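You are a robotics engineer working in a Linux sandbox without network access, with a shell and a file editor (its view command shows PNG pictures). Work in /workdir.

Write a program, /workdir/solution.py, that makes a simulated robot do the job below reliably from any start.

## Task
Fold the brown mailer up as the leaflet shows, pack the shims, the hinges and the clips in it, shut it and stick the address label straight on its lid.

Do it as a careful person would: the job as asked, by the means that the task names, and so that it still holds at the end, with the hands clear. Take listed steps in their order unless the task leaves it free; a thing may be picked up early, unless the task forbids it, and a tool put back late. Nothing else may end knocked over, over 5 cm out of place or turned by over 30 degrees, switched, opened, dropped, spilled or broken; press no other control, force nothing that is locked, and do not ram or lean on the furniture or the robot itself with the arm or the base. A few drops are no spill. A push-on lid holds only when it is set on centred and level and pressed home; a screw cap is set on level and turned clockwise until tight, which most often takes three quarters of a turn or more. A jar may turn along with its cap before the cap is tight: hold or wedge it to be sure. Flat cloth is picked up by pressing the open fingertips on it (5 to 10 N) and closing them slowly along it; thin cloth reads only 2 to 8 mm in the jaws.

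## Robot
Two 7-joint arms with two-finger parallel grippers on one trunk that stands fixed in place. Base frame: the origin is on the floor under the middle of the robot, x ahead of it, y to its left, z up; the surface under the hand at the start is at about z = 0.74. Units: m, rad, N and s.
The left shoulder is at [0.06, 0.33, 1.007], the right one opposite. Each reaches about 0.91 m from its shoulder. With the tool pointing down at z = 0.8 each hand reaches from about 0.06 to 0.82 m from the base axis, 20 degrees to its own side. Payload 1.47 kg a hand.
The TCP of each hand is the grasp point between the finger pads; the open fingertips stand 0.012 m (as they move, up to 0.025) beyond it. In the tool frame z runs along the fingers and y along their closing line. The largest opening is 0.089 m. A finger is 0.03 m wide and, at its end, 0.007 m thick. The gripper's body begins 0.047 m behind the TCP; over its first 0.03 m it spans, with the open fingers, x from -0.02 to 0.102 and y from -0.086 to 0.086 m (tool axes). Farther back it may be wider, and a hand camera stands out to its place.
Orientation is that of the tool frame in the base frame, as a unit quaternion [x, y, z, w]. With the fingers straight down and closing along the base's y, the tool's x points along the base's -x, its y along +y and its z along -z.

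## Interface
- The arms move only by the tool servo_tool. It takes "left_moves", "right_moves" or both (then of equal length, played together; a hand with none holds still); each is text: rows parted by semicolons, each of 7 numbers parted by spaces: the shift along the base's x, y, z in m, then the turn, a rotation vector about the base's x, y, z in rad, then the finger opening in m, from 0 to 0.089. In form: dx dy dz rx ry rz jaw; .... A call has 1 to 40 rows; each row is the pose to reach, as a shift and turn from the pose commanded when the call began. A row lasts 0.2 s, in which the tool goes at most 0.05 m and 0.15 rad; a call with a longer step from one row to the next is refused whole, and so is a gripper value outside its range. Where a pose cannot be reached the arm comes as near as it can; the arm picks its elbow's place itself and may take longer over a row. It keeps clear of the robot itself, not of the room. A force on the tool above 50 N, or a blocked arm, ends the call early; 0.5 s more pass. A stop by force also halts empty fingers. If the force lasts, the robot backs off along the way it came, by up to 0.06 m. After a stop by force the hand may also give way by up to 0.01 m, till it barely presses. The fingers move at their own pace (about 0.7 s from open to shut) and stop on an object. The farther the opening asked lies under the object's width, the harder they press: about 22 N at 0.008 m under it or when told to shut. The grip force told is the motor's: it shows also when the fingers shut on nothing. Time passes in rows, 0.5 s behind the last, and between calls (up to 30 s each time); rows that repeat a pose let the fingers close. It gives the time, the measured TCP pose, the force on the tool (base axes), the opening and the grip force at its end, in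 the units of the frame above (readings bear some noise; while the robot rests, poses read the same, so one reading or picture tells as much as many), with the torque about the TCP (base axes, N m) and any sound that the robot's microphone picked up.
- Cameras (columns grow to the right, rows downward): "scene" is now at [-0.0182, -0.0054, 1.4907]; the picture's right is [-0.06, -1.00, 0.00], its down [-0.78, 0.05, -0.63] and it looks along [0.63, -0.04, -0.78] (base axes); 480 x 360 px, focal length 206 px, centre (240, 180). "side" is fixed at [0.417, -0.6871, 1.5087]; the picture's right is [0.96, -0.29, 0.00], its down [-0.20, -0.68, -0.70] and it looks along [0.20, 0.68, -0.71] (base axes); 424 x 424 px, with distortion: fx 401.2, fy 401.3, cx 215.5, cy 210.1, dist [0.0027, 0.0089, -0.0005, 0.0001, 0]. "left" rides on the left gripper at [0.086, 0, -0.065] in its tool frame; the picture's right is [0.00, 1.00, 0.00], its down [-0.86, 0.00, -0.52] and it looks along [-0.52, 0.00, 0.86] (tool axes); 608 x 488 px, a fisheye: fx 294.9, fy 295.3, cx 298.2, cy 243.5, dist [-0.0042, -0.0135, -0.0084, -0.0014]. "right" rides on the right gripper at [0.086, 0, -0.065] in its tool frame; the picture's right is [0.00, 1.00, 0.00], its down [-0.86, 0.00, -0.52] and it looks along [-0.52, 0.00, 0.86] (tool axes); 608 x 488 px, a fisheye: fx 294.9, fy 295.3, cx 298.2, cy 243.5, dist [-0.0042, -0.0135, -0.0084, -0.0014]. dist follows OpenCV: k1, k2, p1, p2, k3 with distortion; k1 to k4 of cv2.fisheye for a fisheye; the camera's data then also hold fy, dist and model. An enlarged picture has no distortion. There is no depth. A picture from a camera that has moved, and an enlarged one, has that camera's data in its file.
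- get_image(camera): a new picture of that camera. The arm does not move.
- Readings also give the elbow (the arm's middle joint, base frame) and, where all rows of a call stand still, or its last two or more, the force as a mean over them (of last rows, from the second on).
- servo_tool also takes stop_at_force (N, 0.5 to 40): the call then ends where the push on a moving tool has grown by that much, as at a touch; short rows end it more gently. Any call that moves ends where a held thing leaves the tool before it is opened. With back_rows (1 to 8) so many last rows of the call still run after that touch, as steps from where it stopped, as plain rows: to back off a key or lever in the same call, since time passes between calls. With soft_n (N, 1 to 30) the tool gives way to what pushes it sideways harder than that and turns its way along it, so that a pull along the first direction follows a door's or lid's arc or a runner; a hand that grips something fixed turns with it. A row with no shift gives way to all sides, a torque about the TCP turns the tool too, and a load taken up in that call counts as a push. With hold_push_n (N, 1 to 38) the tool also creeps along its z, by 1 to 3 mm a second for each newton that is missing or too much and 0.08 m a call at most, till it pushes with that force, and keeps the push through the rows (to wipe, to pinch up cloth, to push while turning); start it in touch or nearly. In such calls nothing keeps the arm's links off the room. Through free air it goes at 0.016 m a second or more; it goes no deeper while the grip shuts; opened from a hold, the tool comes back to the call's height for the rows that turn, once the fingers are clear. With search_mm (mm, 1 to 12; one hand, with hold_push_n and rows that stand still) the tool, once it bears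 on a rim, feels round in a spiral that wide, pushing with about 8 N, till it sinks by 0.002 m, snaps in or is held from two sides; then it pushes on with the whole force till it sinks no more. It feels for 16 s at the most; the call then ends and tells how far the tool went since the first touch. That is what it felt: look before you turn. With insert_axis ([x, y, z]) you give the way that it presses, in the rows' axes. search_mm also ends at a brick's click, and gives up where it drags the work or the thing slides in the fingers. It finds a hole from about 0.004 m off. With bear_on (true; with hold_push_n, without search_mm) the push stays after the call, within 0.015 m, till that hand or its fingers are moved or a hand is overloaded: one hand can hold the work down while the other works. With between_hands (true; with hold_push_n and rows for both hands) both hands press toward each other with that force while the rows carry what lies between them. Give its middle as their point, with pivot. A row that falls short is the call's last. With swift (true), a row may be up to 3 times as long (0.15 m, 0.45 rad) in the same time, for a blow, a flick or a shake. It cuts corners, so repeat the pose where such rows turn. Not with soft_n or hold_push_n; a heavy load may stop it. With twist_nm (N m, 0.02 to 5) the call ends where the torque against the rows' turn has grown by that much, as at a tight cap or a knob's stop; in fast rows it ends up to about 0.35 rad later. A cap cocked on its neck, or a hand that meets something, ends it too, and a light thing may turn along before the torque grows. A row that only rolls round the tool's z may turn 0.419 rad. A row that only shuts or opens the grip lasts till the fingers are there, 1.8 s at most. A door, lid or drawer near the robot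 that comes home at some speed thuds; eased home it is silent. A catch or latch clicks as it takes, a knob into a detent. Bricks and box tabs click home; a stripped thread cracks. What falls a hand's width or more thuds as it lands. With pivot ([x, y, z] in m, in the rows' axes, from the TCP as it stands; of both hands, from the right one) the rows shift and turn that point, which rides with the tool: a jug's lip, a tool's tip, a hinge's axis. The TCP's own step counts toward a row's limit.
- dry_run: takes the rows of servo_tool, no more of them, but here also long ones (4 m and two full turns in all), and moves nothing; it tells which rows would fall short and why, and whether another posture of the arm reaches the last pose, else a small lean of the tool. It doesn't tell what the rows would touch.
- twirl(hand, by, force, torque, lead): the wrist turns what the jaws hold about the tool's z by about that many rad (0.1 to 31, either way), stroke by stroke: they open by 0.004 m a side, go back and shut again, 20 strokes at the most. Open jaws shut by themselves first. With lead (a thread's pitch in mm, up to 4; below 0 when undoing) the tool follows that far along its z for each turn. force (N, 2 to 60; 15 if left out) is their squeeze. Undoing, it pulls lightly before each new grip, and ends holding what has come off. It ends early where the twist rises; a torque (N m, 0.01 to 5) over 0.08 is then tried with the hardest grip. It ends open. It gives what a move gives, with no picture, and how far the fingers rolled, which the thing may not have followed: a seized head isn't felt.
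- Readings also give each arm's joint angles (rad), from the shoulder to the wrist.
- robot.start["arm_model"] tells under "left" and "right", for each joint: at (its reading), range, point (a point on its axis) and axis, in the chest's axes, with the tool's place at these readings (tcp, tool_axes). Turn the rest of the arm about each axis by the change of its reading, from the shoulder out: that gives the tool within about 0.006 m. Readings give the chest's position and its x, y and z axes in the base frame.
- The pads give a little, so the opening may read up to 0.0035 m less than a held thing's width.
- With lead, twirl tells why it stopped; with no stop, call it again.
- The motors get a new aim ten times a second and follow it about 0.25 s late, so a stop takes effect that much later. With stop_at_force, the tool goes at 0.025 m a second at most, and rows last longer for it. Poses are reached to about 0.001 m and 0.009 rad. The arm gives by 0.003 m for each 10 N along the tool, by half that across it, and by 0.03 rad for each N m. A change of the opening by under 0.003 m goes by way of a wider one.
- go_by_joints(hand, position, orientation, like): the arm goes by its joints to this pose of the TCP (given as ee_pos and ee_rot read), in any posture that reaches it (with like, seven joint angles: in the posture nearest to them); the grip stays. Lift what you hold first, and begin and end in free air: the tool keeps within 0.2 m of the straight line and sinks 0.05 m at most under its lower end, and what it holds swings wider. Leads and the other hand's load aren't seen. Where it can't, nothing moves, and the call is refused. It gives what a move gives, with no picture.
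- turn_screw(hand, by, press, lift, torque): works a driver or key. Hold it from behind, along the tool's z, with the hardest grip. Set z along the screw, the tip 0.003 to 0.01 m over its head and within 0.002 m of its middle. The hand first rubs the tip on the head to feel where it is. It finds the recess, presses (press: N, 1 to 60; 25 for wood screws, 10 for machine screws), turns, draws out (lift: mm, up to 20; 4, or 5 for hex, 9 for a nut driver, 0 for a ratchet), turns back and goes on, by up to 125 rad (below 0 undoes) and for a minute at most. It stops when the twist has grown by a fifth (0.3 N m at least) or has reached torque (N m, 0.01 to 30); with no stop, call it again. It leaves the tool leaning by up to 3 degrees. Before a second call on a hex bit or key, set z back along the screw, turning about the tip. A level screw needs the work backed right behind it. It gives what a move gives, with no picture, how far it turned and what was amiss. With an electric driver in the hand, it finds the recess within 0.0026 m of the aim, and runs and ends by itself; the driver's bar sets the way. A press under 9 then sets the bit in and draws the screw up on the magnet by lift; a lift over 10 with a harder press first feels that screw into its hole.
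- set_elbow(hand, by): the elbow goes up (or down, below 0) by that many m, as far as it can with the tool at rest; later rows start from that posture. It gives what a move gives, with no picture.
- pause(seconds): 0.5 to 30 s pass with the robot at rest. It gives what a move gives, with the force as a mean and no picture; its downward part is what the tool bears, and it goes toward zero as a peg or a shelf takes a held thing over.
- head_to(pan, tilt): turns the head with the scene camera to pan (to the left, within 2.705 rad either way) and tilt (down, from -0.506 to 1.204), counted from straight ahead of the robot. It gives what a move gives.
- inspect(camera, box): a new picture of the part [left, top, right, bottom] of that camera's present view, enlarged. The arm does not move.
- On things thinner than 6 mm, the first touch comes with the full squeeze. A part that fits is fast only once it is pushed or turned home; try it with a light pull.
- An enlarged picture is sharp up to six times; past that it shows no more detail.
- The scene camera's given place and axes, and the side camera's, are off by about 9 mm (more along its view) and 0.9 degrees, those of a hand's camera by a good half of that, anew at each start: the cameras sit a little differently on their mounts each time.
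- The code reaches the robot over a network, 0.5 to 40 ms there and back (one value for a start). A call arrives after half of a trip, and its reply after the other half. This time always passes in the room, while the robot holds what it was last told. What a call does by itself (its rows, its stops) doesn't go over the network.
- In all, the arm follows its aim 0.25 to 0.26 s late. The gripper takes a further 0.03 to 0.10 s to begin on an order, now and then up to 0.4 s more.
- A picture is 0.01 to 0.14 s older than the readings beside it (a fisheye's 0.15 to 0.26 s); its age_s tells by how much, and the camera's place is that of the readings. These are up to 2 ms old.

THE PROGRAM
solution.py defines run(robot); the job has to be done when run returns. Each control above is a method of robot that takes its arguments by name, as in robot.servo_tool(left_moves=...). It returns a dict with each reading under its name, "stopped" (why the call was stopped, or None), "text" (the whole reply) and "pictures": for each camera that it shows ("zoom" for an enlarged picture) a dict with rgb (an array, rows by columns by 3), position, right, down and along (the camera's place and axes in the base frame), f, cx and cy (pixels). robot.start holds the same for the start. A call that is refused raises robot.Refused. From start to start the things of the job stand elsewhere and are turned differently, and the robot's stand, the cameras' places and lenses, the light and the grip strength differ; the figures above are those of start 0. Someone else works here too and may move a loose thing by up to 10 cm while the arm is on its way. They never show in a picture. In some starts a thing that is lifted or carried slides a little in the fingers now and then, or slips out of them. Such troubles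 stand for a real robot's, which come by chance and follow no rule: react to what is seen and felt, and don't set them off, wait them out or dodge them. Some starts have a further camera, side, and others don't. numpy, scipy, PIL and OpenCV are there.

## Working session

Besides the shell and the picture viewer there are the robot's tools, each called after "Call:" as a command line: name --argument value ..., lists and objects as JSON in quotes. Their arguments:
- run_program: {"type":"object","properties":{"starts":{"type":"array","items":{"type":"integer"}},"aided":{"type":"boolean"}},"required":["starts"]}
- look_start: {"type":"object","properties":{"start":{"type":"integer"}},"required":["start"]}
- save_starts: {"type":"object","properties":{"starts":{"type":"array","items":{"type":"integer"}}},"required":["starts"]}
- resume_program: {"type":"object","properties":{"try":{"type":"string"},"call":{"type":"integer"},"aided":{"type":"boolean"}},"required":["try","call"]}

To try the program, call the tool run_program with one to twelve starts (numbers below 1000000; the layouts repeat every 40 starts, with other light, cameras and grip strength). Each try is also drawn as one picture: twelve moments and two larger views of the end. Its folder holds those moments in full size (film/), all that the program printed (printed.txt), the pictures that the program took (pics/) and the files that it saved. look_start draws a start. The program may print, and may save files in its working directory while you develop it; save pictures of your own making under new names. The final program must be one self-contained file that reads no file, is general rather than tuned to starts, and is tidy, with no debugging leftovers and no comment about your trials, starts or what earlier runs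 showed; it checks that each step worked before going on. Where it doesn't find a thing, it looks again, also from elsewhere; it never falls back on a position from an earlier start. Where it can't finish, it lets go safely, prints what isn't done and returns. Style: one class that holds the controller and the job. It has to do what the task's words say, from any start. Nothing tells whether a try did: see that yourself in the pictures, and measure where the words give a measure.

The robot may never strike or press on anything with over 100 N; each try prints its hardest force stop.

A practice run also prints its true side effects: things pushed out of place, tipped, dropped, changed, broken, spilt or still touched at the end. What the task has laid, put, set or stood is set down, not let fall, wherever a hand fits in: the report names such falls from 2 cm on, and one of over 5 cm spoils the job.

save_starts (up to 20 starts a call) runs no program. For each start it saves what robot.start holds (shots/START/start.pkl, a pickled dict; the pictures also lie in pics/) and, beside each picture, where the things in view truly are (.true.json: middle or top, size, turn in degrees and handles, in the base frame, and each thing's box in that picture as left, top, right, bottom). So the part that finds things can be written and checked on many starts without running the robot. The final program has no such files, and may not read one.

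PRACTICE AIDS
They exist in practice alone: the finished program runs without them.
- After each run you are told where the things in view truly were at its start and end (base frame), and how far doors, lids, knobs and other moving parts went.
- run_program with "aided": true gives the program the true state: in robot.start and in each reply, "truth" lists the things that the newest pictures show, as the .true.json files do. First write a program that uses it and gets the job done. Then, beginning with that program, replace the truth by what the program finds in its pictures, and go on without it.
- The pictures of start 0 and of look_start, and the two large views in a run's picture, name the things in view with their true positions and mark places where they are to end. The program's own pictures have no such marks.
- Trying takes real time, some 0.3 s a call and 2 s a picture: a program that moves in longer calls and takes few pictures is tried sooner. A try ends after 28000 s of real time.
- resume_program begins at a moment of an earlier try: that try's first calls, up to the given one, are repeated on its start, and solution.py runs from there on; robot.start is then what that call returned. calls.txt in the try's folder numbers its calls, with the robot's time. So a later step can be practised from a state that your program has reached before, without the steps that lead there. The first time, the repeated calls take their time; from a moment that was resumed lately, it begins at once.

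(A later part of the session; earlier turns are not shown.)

```bash
cd /workdir; cat rest.py; cat dev.py e4.py
```

```text
    # ------------------------------------------------------------ the lid

    def fold_wing(self, h, gap=8):
        """Plough the wing round with the front finger, then squeeze it almost flat onto the lid."""
        at = lambda u, v, w=52: D(u=u, v=v, w=w, oy=-w / 2)
        arc = lambda t: at(88 + 42 * cosd(t), 64 - 42 * sind(t))
        self.go({h: [D(u=230, v=0, z=150), D(at(200, 84), z=137, a=-90, lu=-72, lv=0, ox=0), at(130, 84)]})
        self.note('behind', h)
        self.go({h: [arc(t) for t in steps(0, 75, 15)] + [at(80, 20), at(51, 22)]}, speed=20)
        self.note('ploughed', h)
        self.go({h: [at(51, 24, 33), at(51, 56 - gap, gap)]}, speed=8, rest=1)
        self.note('squeezed w%.1f' % self.width(h), h)
        self.go({h: [at(51, 24, 36), at(60, 18, 46), at(84, 18), at(104, 20)]}, speed=12)
        self.go({h: at(200, 10)})
        self.note('wing')

    def hold_side(self, h):
        """Pinch the top of a side wall, in front of the folded wing."""
        self.go({h: [D(u=200, v=-60, z=140, a=-180, lu=0, lv=25, w=34, ox=0, oy=0), D(u=95, v=-43, z=103), D(v=-22, z=58)]})
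        self.go({h: D(w=0)}, rest=1)
        self.note('holding w%.1f' % self.width(h), h)

    def crease_tuck(self, h):
        """Pinch the tuck flap and swing the lid back under it: the flap takes a set and the lid stays out of the way."""
        def at(lid, tuck, along=34):
            return D(v=54.5 - 107.5 * sind(lid) - along * sind(lid + tuck), lv=lid + tuck,
                     z=73.7 + 107.5 * cosd(lid) + along * cosd(lid + tuck))
        self.go({h: [D(u=200, z=280, a=-90, lu=0, lv=0, w=60, ox=0, oy=0), D(at(0, 0, 95), u=25), at(0, 0)]})
        self.go({h: D(w=0)}, rest=1)
        self.note('tuck w%.1f' % self.width(h), h)
        self.go({h: [at(-85 * t, 120 * t) for t in np.linspace(0, 1, 13)[1:]]}, speed=20, turn=5)
        self.note('bent', h)
        self.go({h: [at(-85 + 35 * t, 120 - 50 * t) for t in np.linspace(0, 1, 7)[1:]]}, speed=20, turn=5)
        self.note('eased', h)
        self.go({h: [D(w=40), at(-50, 70, 100)]})
        self.note('tuck rest')

    def shut(self, h):
        """Push the lid over with one hand, while the other bends the tuck flap in behind the front wall."""
        def on(lid, tuck, along):
            turn = lid + tuck
            return (55.5 - 107.5 * sind(lid) - along * sind(turn) + 1.5 * cosd(turn),
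                    73.7 + 107.5 * cosd(lid) + along * cosd(turn) + 1.5 * sind(turn))
        def push(lid):
            v, z = on(lid, 0, -np.interp(lid, [15, 40, 63, 80], [27.5, 60, 60, 27.5]) * (lid > 0))
            return D(v=v, z=z - 27.5 * (lid <= 0))
        guide = lambda *at: D(zip('vz', on(*at)))
        self.go({h: [D(u=200, v=60, z=260, w=0), D(u=30, v=150, a=0, lu=-15, lv=0, ox=-15, oy=0), D(z=122)],
                 -h: [D(u=200, v=-100, z=200, w=0), D(u=10, v=-100, z=80, a=-90, lu=-15, lv=55, ox=0, oy=4), D(v=-59, z=45)]})
        self.note('behind', h)
        self.go({h: [push(t) for t in steps(-45, 15, 10)]}, speed=15)
        self.note('15', h)
        self.go({h: [push(t) for t in (22, 29, 36)]}, speed=8)
        self.note('wings in', h)
        self.go({-h: [D(v=-115, z=85), D(v=-110, z=160), guide(36, 45, 48)]})
        self.go({h: [push(t) for t in (40, 44, 48, 50)], -h: [guide(40, 60, 48), guide(44, 80, 46), guide(48, 100, 45), guide(50, 116, 45)]}, speed=10)
        self.note('bent', -h)
        self.go({h: [push(55), push(63)], -h: [guide(55, 116, 42), guide(63, 113, 34)]}, speed=8)
        self.note('tuck in', -h)
        self.go({-h: [D(dv=-20, dz=8), D(u=60, v=-130, z=150)]})
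        self.note('off', h)
        self.go({h: [push(t) for t in (70, 78, 86)]}, speed=10)
        self.note('down', h)
        self.go({h: push(97)}, speed=3)
        self.note('pressed', h)
        self.go({h: [push(86), D(z=160)]}, speed=20)
        self.note('shut')

    # ------------------------------------------------------------ the packets

    def over(self, place):
        """Count waypoints from a packet's place; returns the least lean with which the left hand reaches it."""
        self.frame((*place[:2], wrap(place[2], -135, 180)))
        inward = (SHOULDER[L] - place[:2]) @ self.axes[:2, :2]
        gap = lambda lean: np.linalg.norm(inward - 280 * sind(lean) * (1, -1))
        return min(itertools.product(range(-30, 31, 5), (-7, 0, 7)), key=lambda lean: max(gap(lean) - 700, 0) + 0.1 * np.hypot(*lean))

    def holds(self, name):
        return abs(self.width(L) - SIZE[name][1]) < 6

    def pick(self, name):
        """Take a packet by its long sides, after a last look from just above it. Returns the height of the grip."""
        width = SIZE[name][1]
        for _ in tries('I cannot pick up the ' + name, 8):
            place = self.at[name]
            lu, lv = self.over(place)
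            z = max(7, 2 + 15 * sind(abs(lu)) + 30 * sind(abs(lv)))
            high = 50 if np.hypot(*self.tip(L)[:2]) < 110 else 115
            self.rise(L, high)
            self.go({L: [D(u=0, v=0, z=high, a=-90, lu=lu, lv=lv, w=width + 20, ox=0, oy=0), D(z=50)]})
            if not self.spot(name, 'left', 0.45):
                self.find(name)
            elif apart(place, self.at[name]) < 10:
                self.frame(self.place + (*(self.at[name] - place)[:2], wrap(self.at[name][2] - place[2], -90, 180)))
                if self.go({L: [D(u=0, v=0, z=35, a=-90, lu=lu, lv=lv), D(z=z)]}, stop_at_force=8):
                    self.go({L: D(w=width - 14)}, rest=1)
                    self.note('picked %s w%.1f' % (name, self.width(L)), L)
                    if self.holds(name):
                        self.load = name
                        self.go({L: D(z=45)})
                        return z
                self.go({L: [D(w=width + 20), D(z=50)]})

    def set_down(self, name, z, play):
        """Lower the held packet and let go of it."""
        self.go({L: [D(z=z + 14), D(z=z + 6), D(z=z)]}, speed=15, rest=1)
        self.note('set', L)
        self.load = None
        self.go({L: [D(w=SIZE[name][1] + play), {}, D(z=120)]})

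    def lay_aside(self, name, busy):
        z = self.pick(name)
        place = self.parking(name, busy, [self.place[2]] if z > 7 else (-90, -45, 0, 45))
        self.frame(place)
        self.go({L: D(u=0, v=0, a=-90)})
        self.set_down(name, z, 16)

    def pack(self):
        """Stack the packets along the box. The hand's links meet the walls just before the first one meets the floor."""
        for level, name in enumerate(PACKETS):
            for _ in tries('the %s do not stay in the box' % name):
                grip = self.pick(name)
                self.frame(self.at['mailer'])
                self.go({L: [D(u=230, v=-35, a=-90), D(z=105), D(u=0), D(v=2)]})
                self.note('over box w%.1f' % self.width(L), L)
                self.set_down(name, grip + max(4 + 16 * level, 15), 5)
                top = [(u, v, 19 + 16 * level) for u in range(-40, 41, 10) for v in range(-16, 21, 6)]
                share = self.shows(self.look('left'), name, top)
                self.note('packed %.2f' % share, L)
                self.go({L: [D(v=-35), D(u=230)]})
                if share > 0.4:
                    break
                self.find(name)
        self.done('pack')

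    # ------------------------------------------------------------ the label

    def label_side(self):
        """From how many degrees right of the label's front the hand has the best reach and room."""
        right = self.table.any(0).argmax() * CELL + GRID[0, 0, 1]
        def cost(side):
            wrist = placed((32 + 265 * sind(side), -25 - 265 * cosd(side)), self.at['label'])
            r = np.linalg.norm(wrist - SHOULDER[R])
            return max(300 - r, 0, r - 620) + 2 * max(right - wrist[1], 0) + 0.3 * abs(side - 60) + 40 * (side < 45)
        return min(range(30, 91, 15), key=cost)

    def take_label(self):
        """Pinch the overhanging corner and roll it up: the label peels from that end. Returns the grip, as a
        function of the shift along the fingers, their lean and the height."""
        for _ in tries('I cannot get hold of the label', 5):
            place = self.at['label']
            self.frame((*place[:2], wrap(place[2], -180, 180)))
            self.go({R: [D(u=0, v=0, z=170, a=0, lu=0, lv=0, w=89, ox=0, oy=0), D(z=130)]})
            if not self.spot('label', 'right', 0.5):
                self.find('label')
            elif apart(place, self.at['label']) < 10:
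                break
        self.frame((*self.at['label'][:2], wrap(self.at['label'][2], -180, 180)))
        side = self.label_side()
        def grip(back, z, lean=75, shift=0):
            return D(u=32 + shift + (back - 2) * sind(side), v=-20 - 12 * sind(side) ** 2 - back * cosd(side), z=z,
                     a=90 - side, lu=-lean * sind(side), lv=lean * cosd(side))
        self.go({R: [D(grip(45, 150), w=30), grip(45, 90)]})
        self.go({R: grip(0, 77.7)}, speed=15)
        self.go({R: D(w=0)}, rest=2)
        self.note('pinch side %d w%.1f' % (side, self.width(R)), R)
        (p, rot), hinge = self.cmd[R], self.point(15, 0, 75.5)
        rolls = [turned(*-t * self.axes[:, 1]) for t in steps(3, 21, 3)]
        self.play({R: [(hinge + roll @ (p - hinge), roll @ rot, 0) for roll in rolls]})
        self.note('rolled', R)
        self.go({R: D(dz=8)}, speed=2)
        self.note('lifted', R)
        self.go({R: grip(0, 140)}, speed=15)
        self.note('up', R)
        return grip

    def stick_label(self):
        """Lay the label a little right of the lid's middle, tack it with the left hand, then press it on all over."""
        grip = self.take_label()
        self.track('box')
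        self.go({R: grip(0, 140, shift=20)})
        self.note('over', R)
        self.go({R: [grip(0, 100, shift=20), grip(0, 92, 70, 20), grip(0, 87, 65, 20)]}, speed=15, turn=3)
        self.note('laid', R)
        self.go({L: [D(u=100, v=10, z=170, a=0, lu=-25, lv=0, w=0, ox=0, oy=0), D(u=10, v=3, z=100)]})
        self.go({L: D(z=70)}, speed=4)
        self.note('tack', L)
        self.go({R: D(w=8)}, rest=2)
        self.go({R: grip(30, 95, 65, 20)}, speed=4)
        self.note('out', R)
        self.go({L: D(z=100), R: grip(90, 160, 65, 20)})
        self.go({L: D(a=-90, lu=0), R: D(u=280, v=-60, z=220, a=0, lu=0, lv=0)})
        for v in (0, 23, -23):
            for u in (-10, 5, 20, 35, 50):
                z = 71.5 + 0.07 * v
                self.go({L: [D(u=-u, v=v, z=z + 8), D(z=z + 3), D(z=z - 5), {}, D(z=z + 8)]}, speed=15)
        self.go({L: D(u=-20, v=0, z=140, w=89)})
        self.at['label'] = goal = np.array([*placed((20, 0), self.place), self.place[2]])
        seen = self.spot('label', 'left')
        self.note('label %s %s' % (seen, np.round(self.at['label'] - goal, 1)))
        self.go({L: D(u=250, z=220)})
        if not seen or apart(self.at['label'], goal) > 20:
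            raise RuntimeError('the label is not straight on the lid')
        self.done('label')

    # ------------------------------------------------------------ the job

    def hold_down(self, h):
        """Hold the blank by the end of this hand's own side."""
        if h in self.pressing:
            self.let_go(h, 100)
            self.track('strips', L, R)
        self.go({h: D(u=230, v=0, z=100, a=90 * h, lu=0, lv=0)})
        self.press(h, u=203, v=0, a=90 * h, lu=-10)

    def fold_ear(self, h, sweep):
        """Sweep an ear in, and again if the blank gave way instead."""
        for _ in tries('an ear does not fold'):
            sweep(h)
            moved = self.track('strips', h)
            if moved > 12:
                self.hold_down(-h)
            if moved < 6:
                break

    def fold_walls(self):
        """Raise the front and back walls and turn their ears in."""
        self.frame(self.at['mailer'])
        self.crease_first(L)
        self.track('strips', L, R)
        self.hold_down(R)
        self.go({L: D(u=150, v=60, z=140, a=-120, lu=-30, lv=0, ox=0, oy=0)})
        self.raise_back(L)
        self.track('strips', L)
        self.fold_ear(L, self.fold_back_ear)
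        self.raise_front(L)
        self.track('strips', L)
        self.fold_ear(L, self.fold_front_ear)
        self.let_go(R, 100)
        self.track('strips', L, R)
        self.hold_down(L)
        self.go({R: D(v=0, z=110, a=-90)})
        self.fold_ear(R, self.fold_back_ear)
        self.stand_back_wall(R)
        self.go({R: D(u=210, v=0, z=110, lu=-30)})
        self.fold_ear(R, self.fold_front_ear)
        self.let_go(L, 100)

    def fold_sides(self):
        """Roll each side over its ears until its tabs lock."""
        self.track('strips', L, R)
        self.square_walls(L)
        self.go({R: D(u=270, v=0, z=80, a=-120)})
        self.track('strips', R)
        self.raise_side(R)
        self.roll_in(R)
        self.unhand(L)
        self.go({L: [D(u=200), D(u=270, a=-120, lv=0)]})
        self.track('strips', L)
        self.raise_side(L)
        self.roll_in(L)

    def fold_lid(self):
        self.unhand(R)
        self.fold_wing(R)
        self.unhand(L)
        self.track('tray', L, R)
        self.hold_side(R)
        self.fold_wing(L)
        self.crease_tuck(L)
        self.go({L: D(u=200, v=0, z=250, lv=0)})
        self.unhand(R, 120)
        self.go({R: D(u=300, v=-30, z=200, a=-90, lv=0), L: D(u=270)})
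        self.track('tray', L, R)
        self.done('fold')

    def close(self):
        self.go({L: D(u=300, z=200)})
        self.track('tray', L, R)
        self.shut(R)
        self.go({R: D(u=270, v=0, z=200, a=-90, lu=0, ox=0), L: D(u=270, z=200, lu=0, lv=0, oy=0)})
        self.track('box', L, R)
        self.done('shut')

    def done(self, step):
        self.todo.remove(step)
        self.note('DONE ' + step)

    def work(self):
        self.settle_in()
        self.arrange()
        self.fold_walls()
        self.fold_sides()
        self.fold_lid()
        self.pack()
        self.close()
        self.stick_label()


class Dev(Job):
    cams = {}
    def log(s, *a):
        with open('log.txt', 'a') as f: print(*a, file=f)
    def seen(s, thing, place, share):
        n = dict(blank='brown mailer', strips='brown mailer', tray='brown mailer', box='brown mailer', label='address label').get(thing, thing)
        try: t = s.true_place(n); e = '%s err %.1f %.1f %.1f' % (t.round().astype(int).tolist(), *(place - t)[:2], wrap(place[2] - t[2], -90, 180))
        except KeyError: e = str(place.round(1).tolist())
        s.log('   see', thing, '%.2f' % share, e)
    kept = []
    def look(s, *a):
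        p = Job.look(s, *a)
        if 'mailer' in s.at:
            s.kept.append(dict({k: v for k, v in p.items() if k not in ('hue', 'white', 'lit')}, truth=s.last.get('truth'), at=dict(s.at), t=s.last['clock']))
        return p
    def heard(s, why, short):
        snd = [l for l in s.last['text'].split('\n') if l.strip() and not l.startswith(('stop', 'clock','left_','right_','chest','head pan','left joints','right joints','truth'))]
        if snd or why or short: s.log('   !', [x[:60] for x in snd], why[:70], short[60:220])
    stepping = False
    only = ()
    def go(s, moves, **k):
        if s.stepping and len(moves) == 1 and isinstance(list(moves.values())[0], list):
            h = list(moves)[0]
            for w in moves[h]:
                Job.go(s, {h: w}, **k)
                if s.stepping == 2: s.zoom((0,0,50),400)
                Dev.note(s, '  .', h)
        else: return Job.go(s, moves, **k)
    def T(s): return {t['name']: t for t in s.last.get('truth', [])}
    def ang(s):
        out = []
        for n, t in s.T().items():
            if n == 'brown mailer':
                d = s.axes.T @ (1000*np.array(t['centre']) - s.origin)
                out.append('b(%.0f,%.0f y%.0f t%s)' % (*d[:2], wrap(t['yaw'] - s.place[2]), t['tilt']))
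            elif 'mailer' in n and abs(t.get('now', 0)) > 2.5 and not (s.only and abs(t['now'] - 90) < 6 and 'lid' not in n and 'tuck' not in n):
                out.append(''.join(w[:2] if w in ('inner', 'outer', 'top', 'wing', 'lid', 'tuck') else w[0].upper() for w in n.split()[2:] if w != 'wall') + '=%.0f' % t['now'])
        t = s.T().get('address label')
        if t and s.todo == ['label']: out = out[:1] + ['label', str(np.round(s.axes.T @ (1000*np.array(t['centre']) - s.origin)).astype(int).tolist()), 'y%.0f t%s' % (wrap(t['yaw'] - s.place[2]), t['tilt'])]
        return ' '.join(out)
    def note(s, t, h=None):
        x = '' if h is None else '%s %s F%s J%s' % (NAME[h][0], ' '.join('%.0f' % v if i > 2 else '%.1f' % v for i, v in enumerate(s.tip(h)[:6])), np.round(s.force(h)).astype(int).tolist(), np.round(s.last[NAME[h] + '_joint angles'][4:], 1).tolist())
        s.log('%s t%.0f' % (t, s.last['clock']), x, s.ang())
    def zoom(s, pt, size, cam='side'):
        if cam not in s.cams: s.cams[cam] = s.robot.start['pictures'].get(cam) or s.robot.get_image(camera=cam)['pictures'][cam]
        d = s.cams[cam]
        q = np.array([d['right'], d['down'], d['along']]) @ (s.point(*pt) / 1000 - np.array(d['position']))
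        x, y = d['f']*q[0]/q[2] + d['cx'], d['f']*q[1]/q[2] + d['cy']; w = d['f']*size/2000/q[2]
        s.last = {**s.last, 'truth': s.robot.inspect(camera=cam, box=np.clip([x-w, y-w, x+w, y+w], 0, list(d['rgb'].shape[1::-1])*2).astype(int).tolist()).get('truth', [])}
    def true_frame(s):
        T = s.T(); m = T['brown mailer']; c = 1000*np.array(m['centre'][:2]); a = m['yaw']
        K = {'inner wall': 212.5, 'wall top': 173.8, 'outer wall': 134.4}; A = [(0, 0)]; B = [c]
        for h in NAME:
            for k, u in K.items():
                t = T.get('brown mailer %s %s' % (NAME[h], k))
                if t and t['centre'][2] < 0.7435: A.append((h*u, 0)); B.append(1000*np.array(t['centre'][:2]))
        A = np.array(A, float); B = np.array(B)
        if len(A) > 3:
            a0, b0 = A - A.mean(0), B - B.mean(0)
            a = np.degrees(np.arctan2((a0[:, 0]*b0[:, 1] - a0[:, 1]*b0[:, 0]).sum(), (a0*b0).sum()))
            c = B.mean(0) - turned(z=a)[:2, :2] @ A.mean(0)
        s.frame((*c, a))
    def true_place(s, n):
        t = s.T()[n]; return np.array([1000*t['centre'][0], 1000*t['centre'][1], t['yaw']])


def run(robot):
    import traceback
    s = Dev(robot); s.only = 1
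    try: s.work()
    except Exception as e:
        s.log([f'{f.name}:{f.lineno}' for f in traceback.extract_tb(e.__traceback__)], repr(e)[:250]); s.note('FAIL', L); s.note('FAIL', R); print('FAIL', s.todo, str(e)[:100])
    import pickle; pickle.dump(dict(mount=s.mount, grey=s.grey, kept=s.kept), open('kept.pkl', 'wb'))
```

```bash
cd /workdir; cat see.py move.py; cat lg.sh build.sh; ls runs | tail -20
```

```text
    # ------------------------------------------------------------ pictures

    def project(self, picture, points):
        """The pixels at which a picture shows these points of the base frame."""
        mount = self.mount[picture['camera']]
        axes = np.array([picture['right'], picture['down'], picture['along']])
        q = ((points - 1000 * np.array(picture['position'])) @ axes.T - mount[:3]) @ turned(*mount[3:])
        if picture.get('model') == 'fisheye':
            r = np.hypot(q[..., :1], q[..., 1:2]) + 1e-9
            t = np.arctan2(r, q[..., 2:])
            flat = q[..., :2] / r * t * np.polyval([*picture['dist'][::-1], 1], np.minimum(t, 1.2) ** 2)
        else:
            flat = q[..., :2] / np.maximum(q[..., 2:], 1)
        return flat * [picture['f'], picture.get('fy', picture['f'])] + [picture['cx'], picture['cy']]

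    def from_above(self, picture, image, z, outside=np.nan):
        """An image laid onto the table's map, at height z."""
        return sampled(image, self.project(picture, np.dstack([GRID, np.full(GRID.shape[:2], TABLE + z)])), outside)

    def develop(self, picture, camera):
        """Add each pixel's hue and whiteness. A camera's first picture of table and card gives its colour cast."""
        picture = D(picture, camera=camera)
        light = np.log(np.float32(picture['rgb']) + 4)
        if camera not in self.grey:
            seen = self.from_above(picture, light, 0)[(abs(GRID - (620, -50)) < (200, 480)).all(-1)]
            seen = seen[seen.min(1) > np.log(50)]
            warm = seen[:, 0] - seen[:, 2]
            grey = np.median(seen[warm < np.quantile(warm, 0.4)], 0)
            self.grey[camera] = grey + np.median(seen[warm > np.quantile(warm, 0.88), 0]) - grey[0]
        light -= self.grey[camera]
        picture['hue'] = light[..., ::2] - light[..., 1:2]
        picture['white'] = np.clip((np.exp(light.min(-1)) - 0.65) / 0.3, 0, 1)
        picture['lit'] = picture['rgb'].max(-1) > 22
        return picture

    def likeness(self, picture, thing):
        """How much each pixel looks like the thing, from 0 to 1. Print and glare on it count as part of it."""
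        if thing == 'label':
            like = picture['white']
        else:
            r, b = HUE.get(thing, HUE['card'])
            like = np.clip((picture['hue'] @ (r, b) - 1.3 * abs(picture['hue'] @ (b, -r))) / (r * r + b * b), 0, 1) * picture['lit']
        if thing in PACKETS:
            like = np.maximum(like, 0.7 * picture['white'])
        if thing in (*PACKETS, 'label'):
            rims = cv2.findContours(np.uint8(like > 0.5), cv2.RETR_EXTERNAL, cv2.CHAIN_APPROX_SIMPLE)[0]
            inside = cv2.erode(cv2.drawContours(np.zeros(like.shape, np.uint8), rims, -1, 1, -1), np.ones((3, 3)))
            like = np.maximum(like, 0.7 * inside)
        return np.float32(like)

    def search(self, picture, thing, near=None):
        """The place at which the thing's outline best covers its colour, anywhere or within reach of a place."""
        like = self.from_above(picture, self.likeness(picture, thing), SIZE[thing][3] - 3 * (thing in PACKETS), 0.4) - 0.4
        n = int(np.linalg.norm(outline(thing), axis=1).max() / CELL) + 7
        like = np.pad(like, n)
        middle, reach = ((650, 0), (420, 850)) if near is None else (near[:2], 150)
        allowed = (abs(GRID - middle) < reach).all(-1)
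        best = -np.inf, None
        for yaw in range(-180, 180 if thing == 'blank' else 0, 5):
            shape = drawn([placed(outline(thing), np.array([0, 0, yaw]))], (2 * n + 1,) * 2, -n * CELL)
            score = cv2.matchTemplate(like, np.float32(2.0 * shape - grown(shape, 20)), cv2.TM_CCORR) * allowed
            if score.max() > best[0]:
                best = score.max(), np.array([*GRID[np.unravel_index(score.argmax(), score.shape)], yaw])
        return best[1]

    def rim(self, picture, thing, pose):
        """Points along the thing's silhouette, in its own frame, and the way that it runs at each."""
        flat, (low, high) = outline(thing), SIZE[thing][2:]
        if thing in OUTLINE:
            eye = pose[1].T @ (1000 * np.array(picture['position']) - pose[0])
            sides = [(a, b, low if (b - a) @ (eye[1] - a[1], a[0] - eye[0]) < 0 else high) for a, b in zip(flat, np.roll(flat, -1, 0))]
            sides = [(np.append(a, z), np.append(b, z)) for a, b, z in sides]
        else:
            corners = np.array([(*p, z) for p in flat for z in (low, high)])
            seen = (corners @ pose[1].T + pose[0] - 1000 * np.array(picture['position']))
            seen = seen @ np.array([picture['right'], picture['down'], picture['along']]).T
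            hull = corners[cv2.convexHull(np.float32(seen[:, :2] / seen[:, 2:]), clockwise=True, returnPoints=False)[:, 0]]
            sides = zip(hull, np.roll(hull, -1, 0))
        points = [(a + (b - a) * s / length, (b - a) / length) for a, b in sides for length in [np.linalg.norm(b - a)]
                  if length > 9 for s in steps(4, length - 4, 4)]
        return np.array([p for p in points if thing not in PART or PART[thing](*p[0][:2])]).transpose(1, 0, 2)

    def edges(self, picture, thing, pose, reach):
        """For points on the silhouette, the nearest edge within so many pixels: points, pixels, normals, share found."""
        points, ways = self.rim(picture, thing, pose)
        pixels, ahead = (self.project(picture, p @ pose[1].T + pose[0]) for p in (points, points + ways))
        normals = (ahead - pixels)[:, ::-1] * (-1, 1)
        normals /= np.linalg.norm(normals, axis=1, keepdims=True)
        shifts = np.arange(-reach - 3, reach + 3.1, 0.5)
        if thing not in picture:
            picture[thing] = self.likeness(picture, thing)
        line = sampled(picture[thing], pixels[:, None] + shifts[:, None] * normals[:, None])
        windows = np.lib.stride_tricks.sliding_window_view(line, 13, 1)
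        inner, outer = windows[..., :3].mean(-1), windows[..., -3:].mean(-1)
        step = np.nan_to_num(windows[..., :6].mean(-1) - windows[..., 7:].mean(-1), nan=-1)
        best = np.arange(len(points)), (step - 0.1 * abs(shifts[6:-6]) / reach).argmax(1)
        inner, outer, step = inner[best], outer[best], step[best]
        good = (step > 0.3) & (inner > 0.55) & (outer < 0.35)
        shift = shifts[6:-6][best[1]] + 6.5 * ((windows[best].mean(1) - outer) / np.maximum(inner - outer, 0.1) - 0.5) - 0.3
        return points[good], (pixels + shift[:, None] * normals)[good], normals[good], good.mean()

    def misses(self, picture, edges, pose):
        points, pixels, normals, _ = edges
        return ((self.project(picture, points @ pose[1].T + pose[0]) - pixels) * normals).sum(1)

    def fit(self, picture, thing, guess):
        """Move the guess until the silhouette lies on the picture's edges; also tells the share of it that does."""
        for pixels in (16, 8, 4, 2):
            edges = self.edges(picture, thing, standing(guess), pixels)
            guess = least_squares(lambda x: np.append(self.misses(picture, edges, standing(x)), 0.05 * (x - guess)),
                                  guess, loss='cauchy', f_scale=pixels / 3, x_scale='jac').x
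        return guess, edges[3]

    def calibrate(self, pictures, near):
        """Find how the cameras truly sit on their mounts, from pictures of the flat blank."""
        places = [self.fit(p, 'blank', self.search(p, 'blank', near))[0] for p in pictures]
        x = np.concatenate([places[0], *self.mount.values()])
        doubt = np.concatenate([[100] * 3] + [np.repeat([6, 0.6] if c == 'scene' else [3.5, 0.35], 3) for c in self.mount])
        for reach in (6, 3, 1.5):
            edges = [self.edges(p, 'blank', standing(at), reach) for p, at in zip(pictures, places)]
            def misses(x):
                self.mount.update(zip(self.mount, x[3:].reshape(-1, 6)))
                return np.concatenate([self.misses(p, e, standing(x)) for p, e in zip(pictures, edges)])
            for loss in ('linear', 'cauchy')[reach < 6:]:
                x = least_squares(lambda x: np.append(misses(x), np.repeat(x[3:] / doubt[3:], 4)), x, loss=loss, f_scale=reach / 2, x_scale=doubt).x
            error = np.median(abs(misses(x)))
            places = [x[:3]] * len(pictures)
        return x[:3], error

    def look(self, camera, place=None, span=700):
        """A new picture; from the scene camera also one enlarged to so many mm round a place."""
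        if place is None:
            self.last = self.robot.pause(seconds=0.5)
            return self.develop(self.robot.get_image(camera=camera)['pictures'][camera], camera)
        middle = np.array([place[0], place[1], TABLE + 30])
        pixel, beside = self.project(self.view, np.array([middle, middle + np.multiply(self.view['right'], span / 2)]))
        half, size = (beside - pixel)[0] * np.array([1, 0.75]), self.view['rgb'].shape[1::-1]
        pixel = np.clip(pixel, half, size - half)
        box = np.round([*pixel - half, *pixel + half]).astype(int).tolist()
        return self.develop(self.robot.inspect(camera=camera, box=box)['pictures']['zoom'], camera)

    def spot(self, thing, camera='scene', least=0.7):
        """Look for a thing round its last place, and note where it is if it is seen."""
        near = self.at[thing]
        if camera == 'scene':
            picture = self.look(camera, placed((0, 85), near), 720) if thing == 'blank' else self.look(camera, near, 460)
        else:
            picture = self.look(camera)
        place, share = self.fit(picture, thing, self.search(picture, thing, near))
        self.seen(thing, place, share)
        if share > least:
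            self.at[thing] = place
        return share > least

    def find(self, thing, hands=(L, R)):
        """Search the whole table for a thing; where it doesn't show, move the arms and search again."""
        for x in (300, 420, 200):
            self.aside(hands, x)
            if x != 300 or self.last['clock'] != self.view['clock']:
                self.overview()
            self.at[thing] = self.search(self.view, thing)
            if self.spot(thing, least=0.6 if thing == 'blank' else 0.75):
                return
        raise RuntimeError('I cannot see the ' + thing)

    def overview(self):
        self.view = D(self.look('scene'), clock=self.last['clock'])

    def track(self, thing, *free):
        """Take the free hands out of the view and set the frame anew on the mailer, which the work shifts a little.
        Returns how far it has moved."""
        before = self.at['mailer']
        for out in tries('I cannot see the mailer'):
            for h in free:
                self.rise(h, 100 + 60 * out)
            if free:
                self.go({h: D(u=max(self.tip(h)[0], 270 + 40 * out)) for h in free})
            self.picture = self.look('scene', before, (640 if thing == 'strips' else 460) + 120 * out)
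            place, share = self.fit(self.picture, thing, before)
            if share < 0.7:
                guess = self.search(self.picture, thing, before)
                guess[2] = wrap(guess[2], before[2] - 90, 180)
                place, share = max((place, share), self.fit(self.picture, thing, guess), key=lambda fit: fit[1])
            self.seen(thing, place, share)
            if share > (0.35 if thing == 'strips' else 0.5):
                self.at['mailer'] = place
                self.frame(place)
                return apart(before, place)

    def shows(self, picture, thing, points):
        """The share of these points (u, v, z) at which the picture has the thing's colour."""
        pixels = self.project(picture, np.array([self.point(*p) for p in points]))
        return np.mean(sampled(self.likeness(picture, thing), pixels[None], 0) > 0.5)

    def settle_in(self):
        """Map the table, and calibrate all cameras on the blank."""
        self.last = self.robot.head_to(pan=0, tilt=0.9)
        self.aside()
        self.overview()
        self.find('blank')
        pictures = [self.look('scene', placed((0, 85), self.at['blank']))]
        x, y = placed((0, 85), self.at['blank'])
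        self.frame((min(x, 620), np.clip(y, -120, 120), -90))
        for a, u in ((50, 130), (-60, 170), (-160, 130)):
            self.go({h: D(u=u, v=0, z=240, a=a, lu=0, lv=0, w=89, ox=0, oy=0) for h in NAME})
            pictures += [self.look(camera) for camera in NAME.values()]
        self.at['blank'], error = self.calibrate(pictures, self.at['blank'])
        if error > 0.5:
            raise RuntimeError('the cameras disagree about the blank')
        hue = self.from_above(self.view, cv2.blur(self.view['hue'], (3, 3)), 0)
        self.table = drawn([largest((abs(hue) < 0.06).all(-1))])
        self.leaflet = drawn([largest(self.table & (self.from_above(self.view, self.view['white'], 0) > 0.3))])

    # ------------------------------------------------------------ making room

    def fixtures(self):
        """The map's cells under the leaflet and the label's feeder."""
        return self.leaflet | drawn([placed(oblong(120, 118) + (0, 48), self.at['label'])])

    def covers(self, packets):
        return drawn([placed(outline(name), self.at[name]) for name in packets])

    def workplace(self):
        """Where to fold: square to the robot, as central as the table and what stands on it allow."""
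        blocked, inside = grown(self.fixtures(), 10), clearance(self.table == 0)
        borne = [(-250, -15), (250, -15), (-95, -57), (95, -57), (154, -80), (-440, 120)]
        spots = [np.array([x, y, np.degrees(np.arctan2(y, x)) - 90]) for x in range(440, 570, 10) for y in range(-160, 230, 10)]
        for place in sorted(spots, key=lambda p: np.hypot(2 * (p[0] - 490), p[1])):
            if not (drawn([placed(ZONE, place)]) & blocked).any() and lookup(inside, placed(borne, place)).min() > 25:
                return place
        raise RuntimeError('there is no room to fold the mailer')

    def route(self, start, goal):
        """A way to slide the blank (shift, turn about its middle, shift), as a list of places, and its first grip:
        the notch that the left hand takes, and how many of the places that grip serves."""
        room, inside = clearance(self.fixtures()), clearance(self.table == 0)
        hand_room = np.minimum(room, clearance(self.leaflet) - 30)
        packets = [clearance(self.covers([name])) for name in PACKETS]
        rim = np.concatenate([np.linspace(a, b, int(np.linalg.norm(b - a) / 15) + 1, False) for a, b in zip(BLANK, np.roll(BLANK, -1, 0))])
        notches = NOTCH * np.array([(-1, 1), (-1, -1), (1, 1), (1, -1)])
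        first, last = placed((0, 85), start), placed((0, 85), goal)
        turn, best = wrap(goal[2] - start[2]), (np.inf, None)
        vias = [first] + [last + d for d in itertools.product(range(-80, 121, 40), range(-120, 121, 30))]
        for via, turn in itertools.product(vias, {turn, turn - 360 * np.sign(turn) * (abs(turn) > 120)}):
            keys = np.array([(*first, 0), (*via, 0), (*via, turn), (*last, turn)]) + (0, 0, start[2])
            path = np.concatenate([np.linspace(a, b, int(np.linalg.norm((b - a) / (12, 12, 3))) + 1, False)
                                   for a, b in zip(keys, keys[1:])] + [keys[3:]])
            rots = Rot.from_euler('z', path[:, 2:], degrees=True).as_matrix()[:, :2, :2].transpose(0, 2, 1)
            path[:, :2] -= (0, 85) @ rots
            edge = rim @ rots + path[:, None, :2]
            gap = lookup(room, edge).min(1)
            fine = True
            tips = {h: -h * notches @ rots + path[:, None, :2] for h in NAME}
            for h, tip in tips.items():
                fine &= (lookup(hand_room, tip) > 55) & (lookup(inside, tip) > 10) & (np.linalg.norm(tip - SHOULDER[h], axis=-1) < REACH)
            fine &= tips[L][..., 1] - tips[R][..., 1] > 110
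            grips, done = [], 0
            while done < len(path) - 1 and len(grips) < 5:
                serves = np.cumprod(fine[done:], 0).sum(0)
                grips.append((notches[serves.argmax()], serves.max()))
                done += max(serves.max() - 1, 0)
            cost = (len(path) + 15 * len(grips) + 0.1 * np.sum(np.maximum(20 - gap, 0) ** 2)
                    + 12 * sum(lookup(cells, edge).min() < 14 for cells in packets))
            if done == len(path) - 1 and gap.min() >= min(gap[0], 8) and cost < best[0]:
                best = cost, (path, *grips[0])
        if best[1] is None:
            raise RuntimeError('there is no way to slide the blank into place')
        return best[1]

    def slide(self, path, notch):
        """Set a closed hand into two opposite notches of the blank, and carry it along the path between them."""
        self.frame(path[0])
        half = (path[-1][2] - path[0][2]) / 2
        turn = wrap(path[0][2] + 90)
        def at(h, z, off=0):
            u, v = (notch + off * np.sign(notch)) * (-1, -h)
            a = wrap(-h * (turn + half), -110, 180) + h * (turn + half)
            return D(u=u, v=v, z=z, a=a, lu=0, lv=0, w=0, ox=0, oy=0)
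        self.go({h: [at(h, 170, 6), at(h, 45, 6)] for h in NAME})
        if not self.spot('blank', least=0.3) or apart(self.at['blank'], path[0]) > 4:
            return
        self.go({h: at(h, 6, 6) for h in NAME})
        self.go({h: [at(h, 0.2, 6), at(h, 0.2)] for h in NAME}, speed=2.5)
        self.note('notch', L)
        rows = {h: [] for h in NAME}
        for place in path[1:]:
            self.frame(place)
            for h in NAME:
                rows[h].append((*self.tool(h, [at(h, 0.2)[k] for k in KEYS]), 0))
        try:
            self.play(rows)
            self.note('slid', R)
            self.go({h: D(at(h, 1, 3), a=self.tip(h)[3]) for h in NAME})
        except RuntimeError:
            pass
        self.go({h: D(z=60) for h in NAME})

    def parking(self, name, busy, yaws):
        """The nearest free place for a packet outside the busy cells."""
        taken = grown(self.table == 0, 25) | grown(busy, 22) | grown(self.fixtures(), 70) | grown(self.covers(set(PACKETS) - {name}), 32)
        reach = np.linalg.norm(GRID - SHOULDER[L], axis=-1)
        options = []
        for yaw in yaws:
            shape = drawn([placed(outline(name), np.array([0, 0, yaw]))], (41, 41), -20 * CELL)
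            free = GRID[(cv2.dilate(taken, shape) == 0) & (reach > 300) & (reach < REACH - 25) & (GRID[..., 1] > 100)]
            options += [np.array([*free[i], yaw]) for i in np.argsort(np.linalg.norm(free - self.at[name][:2], axis=1))[:1]]
        if not options:
            raise RuntimeError('there is no room to lay the %s aside' % name)
        return min(options, key=lambda place: np.linalg.norm(place[:2] - self.at[name][:2]))

    def arrange(self):
        """Lay aside the packets that are in the way, then slide the blank to the workplace."""
        self.find('label')
        goal, slid = self.workplace(), False
        for _ in range(14):
            for thing in ('blank', *PACKETS):
                self.find(thing)
            there = slid and np.linalg.norm((self.at['blank'] - goal)[:2]) < 8 and abs(wrap(self.at['blank'][2] - goal[2])) < 2
            path, notch, count = ([goal], None, 0) if there else self.route(self.at['blank'], goal)
            busy = drawn([placed(ZONE, goal)] + [placed(shape, p) for p in path for shape in (BLANK, oblong(*2 * NOTCH + 50))])
            near = grown(busy, 8)
            astray = [name for name in PACKETS if (self.covers([name]) & near).any()
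                      or np.linalg.norm(self.at[name][:2] - SHOULDER[L]) > REACH]
            if astray:
                name = max(astray, key=lambda name: self.at[name][1])
                self.lay_aside(name, busy)
            elif there:
                self.at['mailer'] = self.at['blank']
                return
            else:
                self.slide(path[:count], notch)
                slid = True
        raise RuntimeError('the blank does not come into place')

#!/bin/bash
# lg.sh RUN [n] [grep]: tail of the logs of a run
for d in runs/$1*; do echo "== $d"; grep -E "${3:-.}" $d/log.txt | tail -${2:-12} | cut -c1-${W:-190}; done
#!/bin/bash
cat ctl.py $(ls see.py move.py 2>/dev/null) fold.py $(ls rest.py 2>/dev/null) dev.py $1 > solution.py
072_start0
073_start12
073_start16
073_start24
073_start29
073_start35
073_start37
073_start4
073_start9
074_start0
074_start31
075_start0
075_start16
075_start31
075_start37
076_start0
076_start12
076_start16
076_start31
076_start37
```

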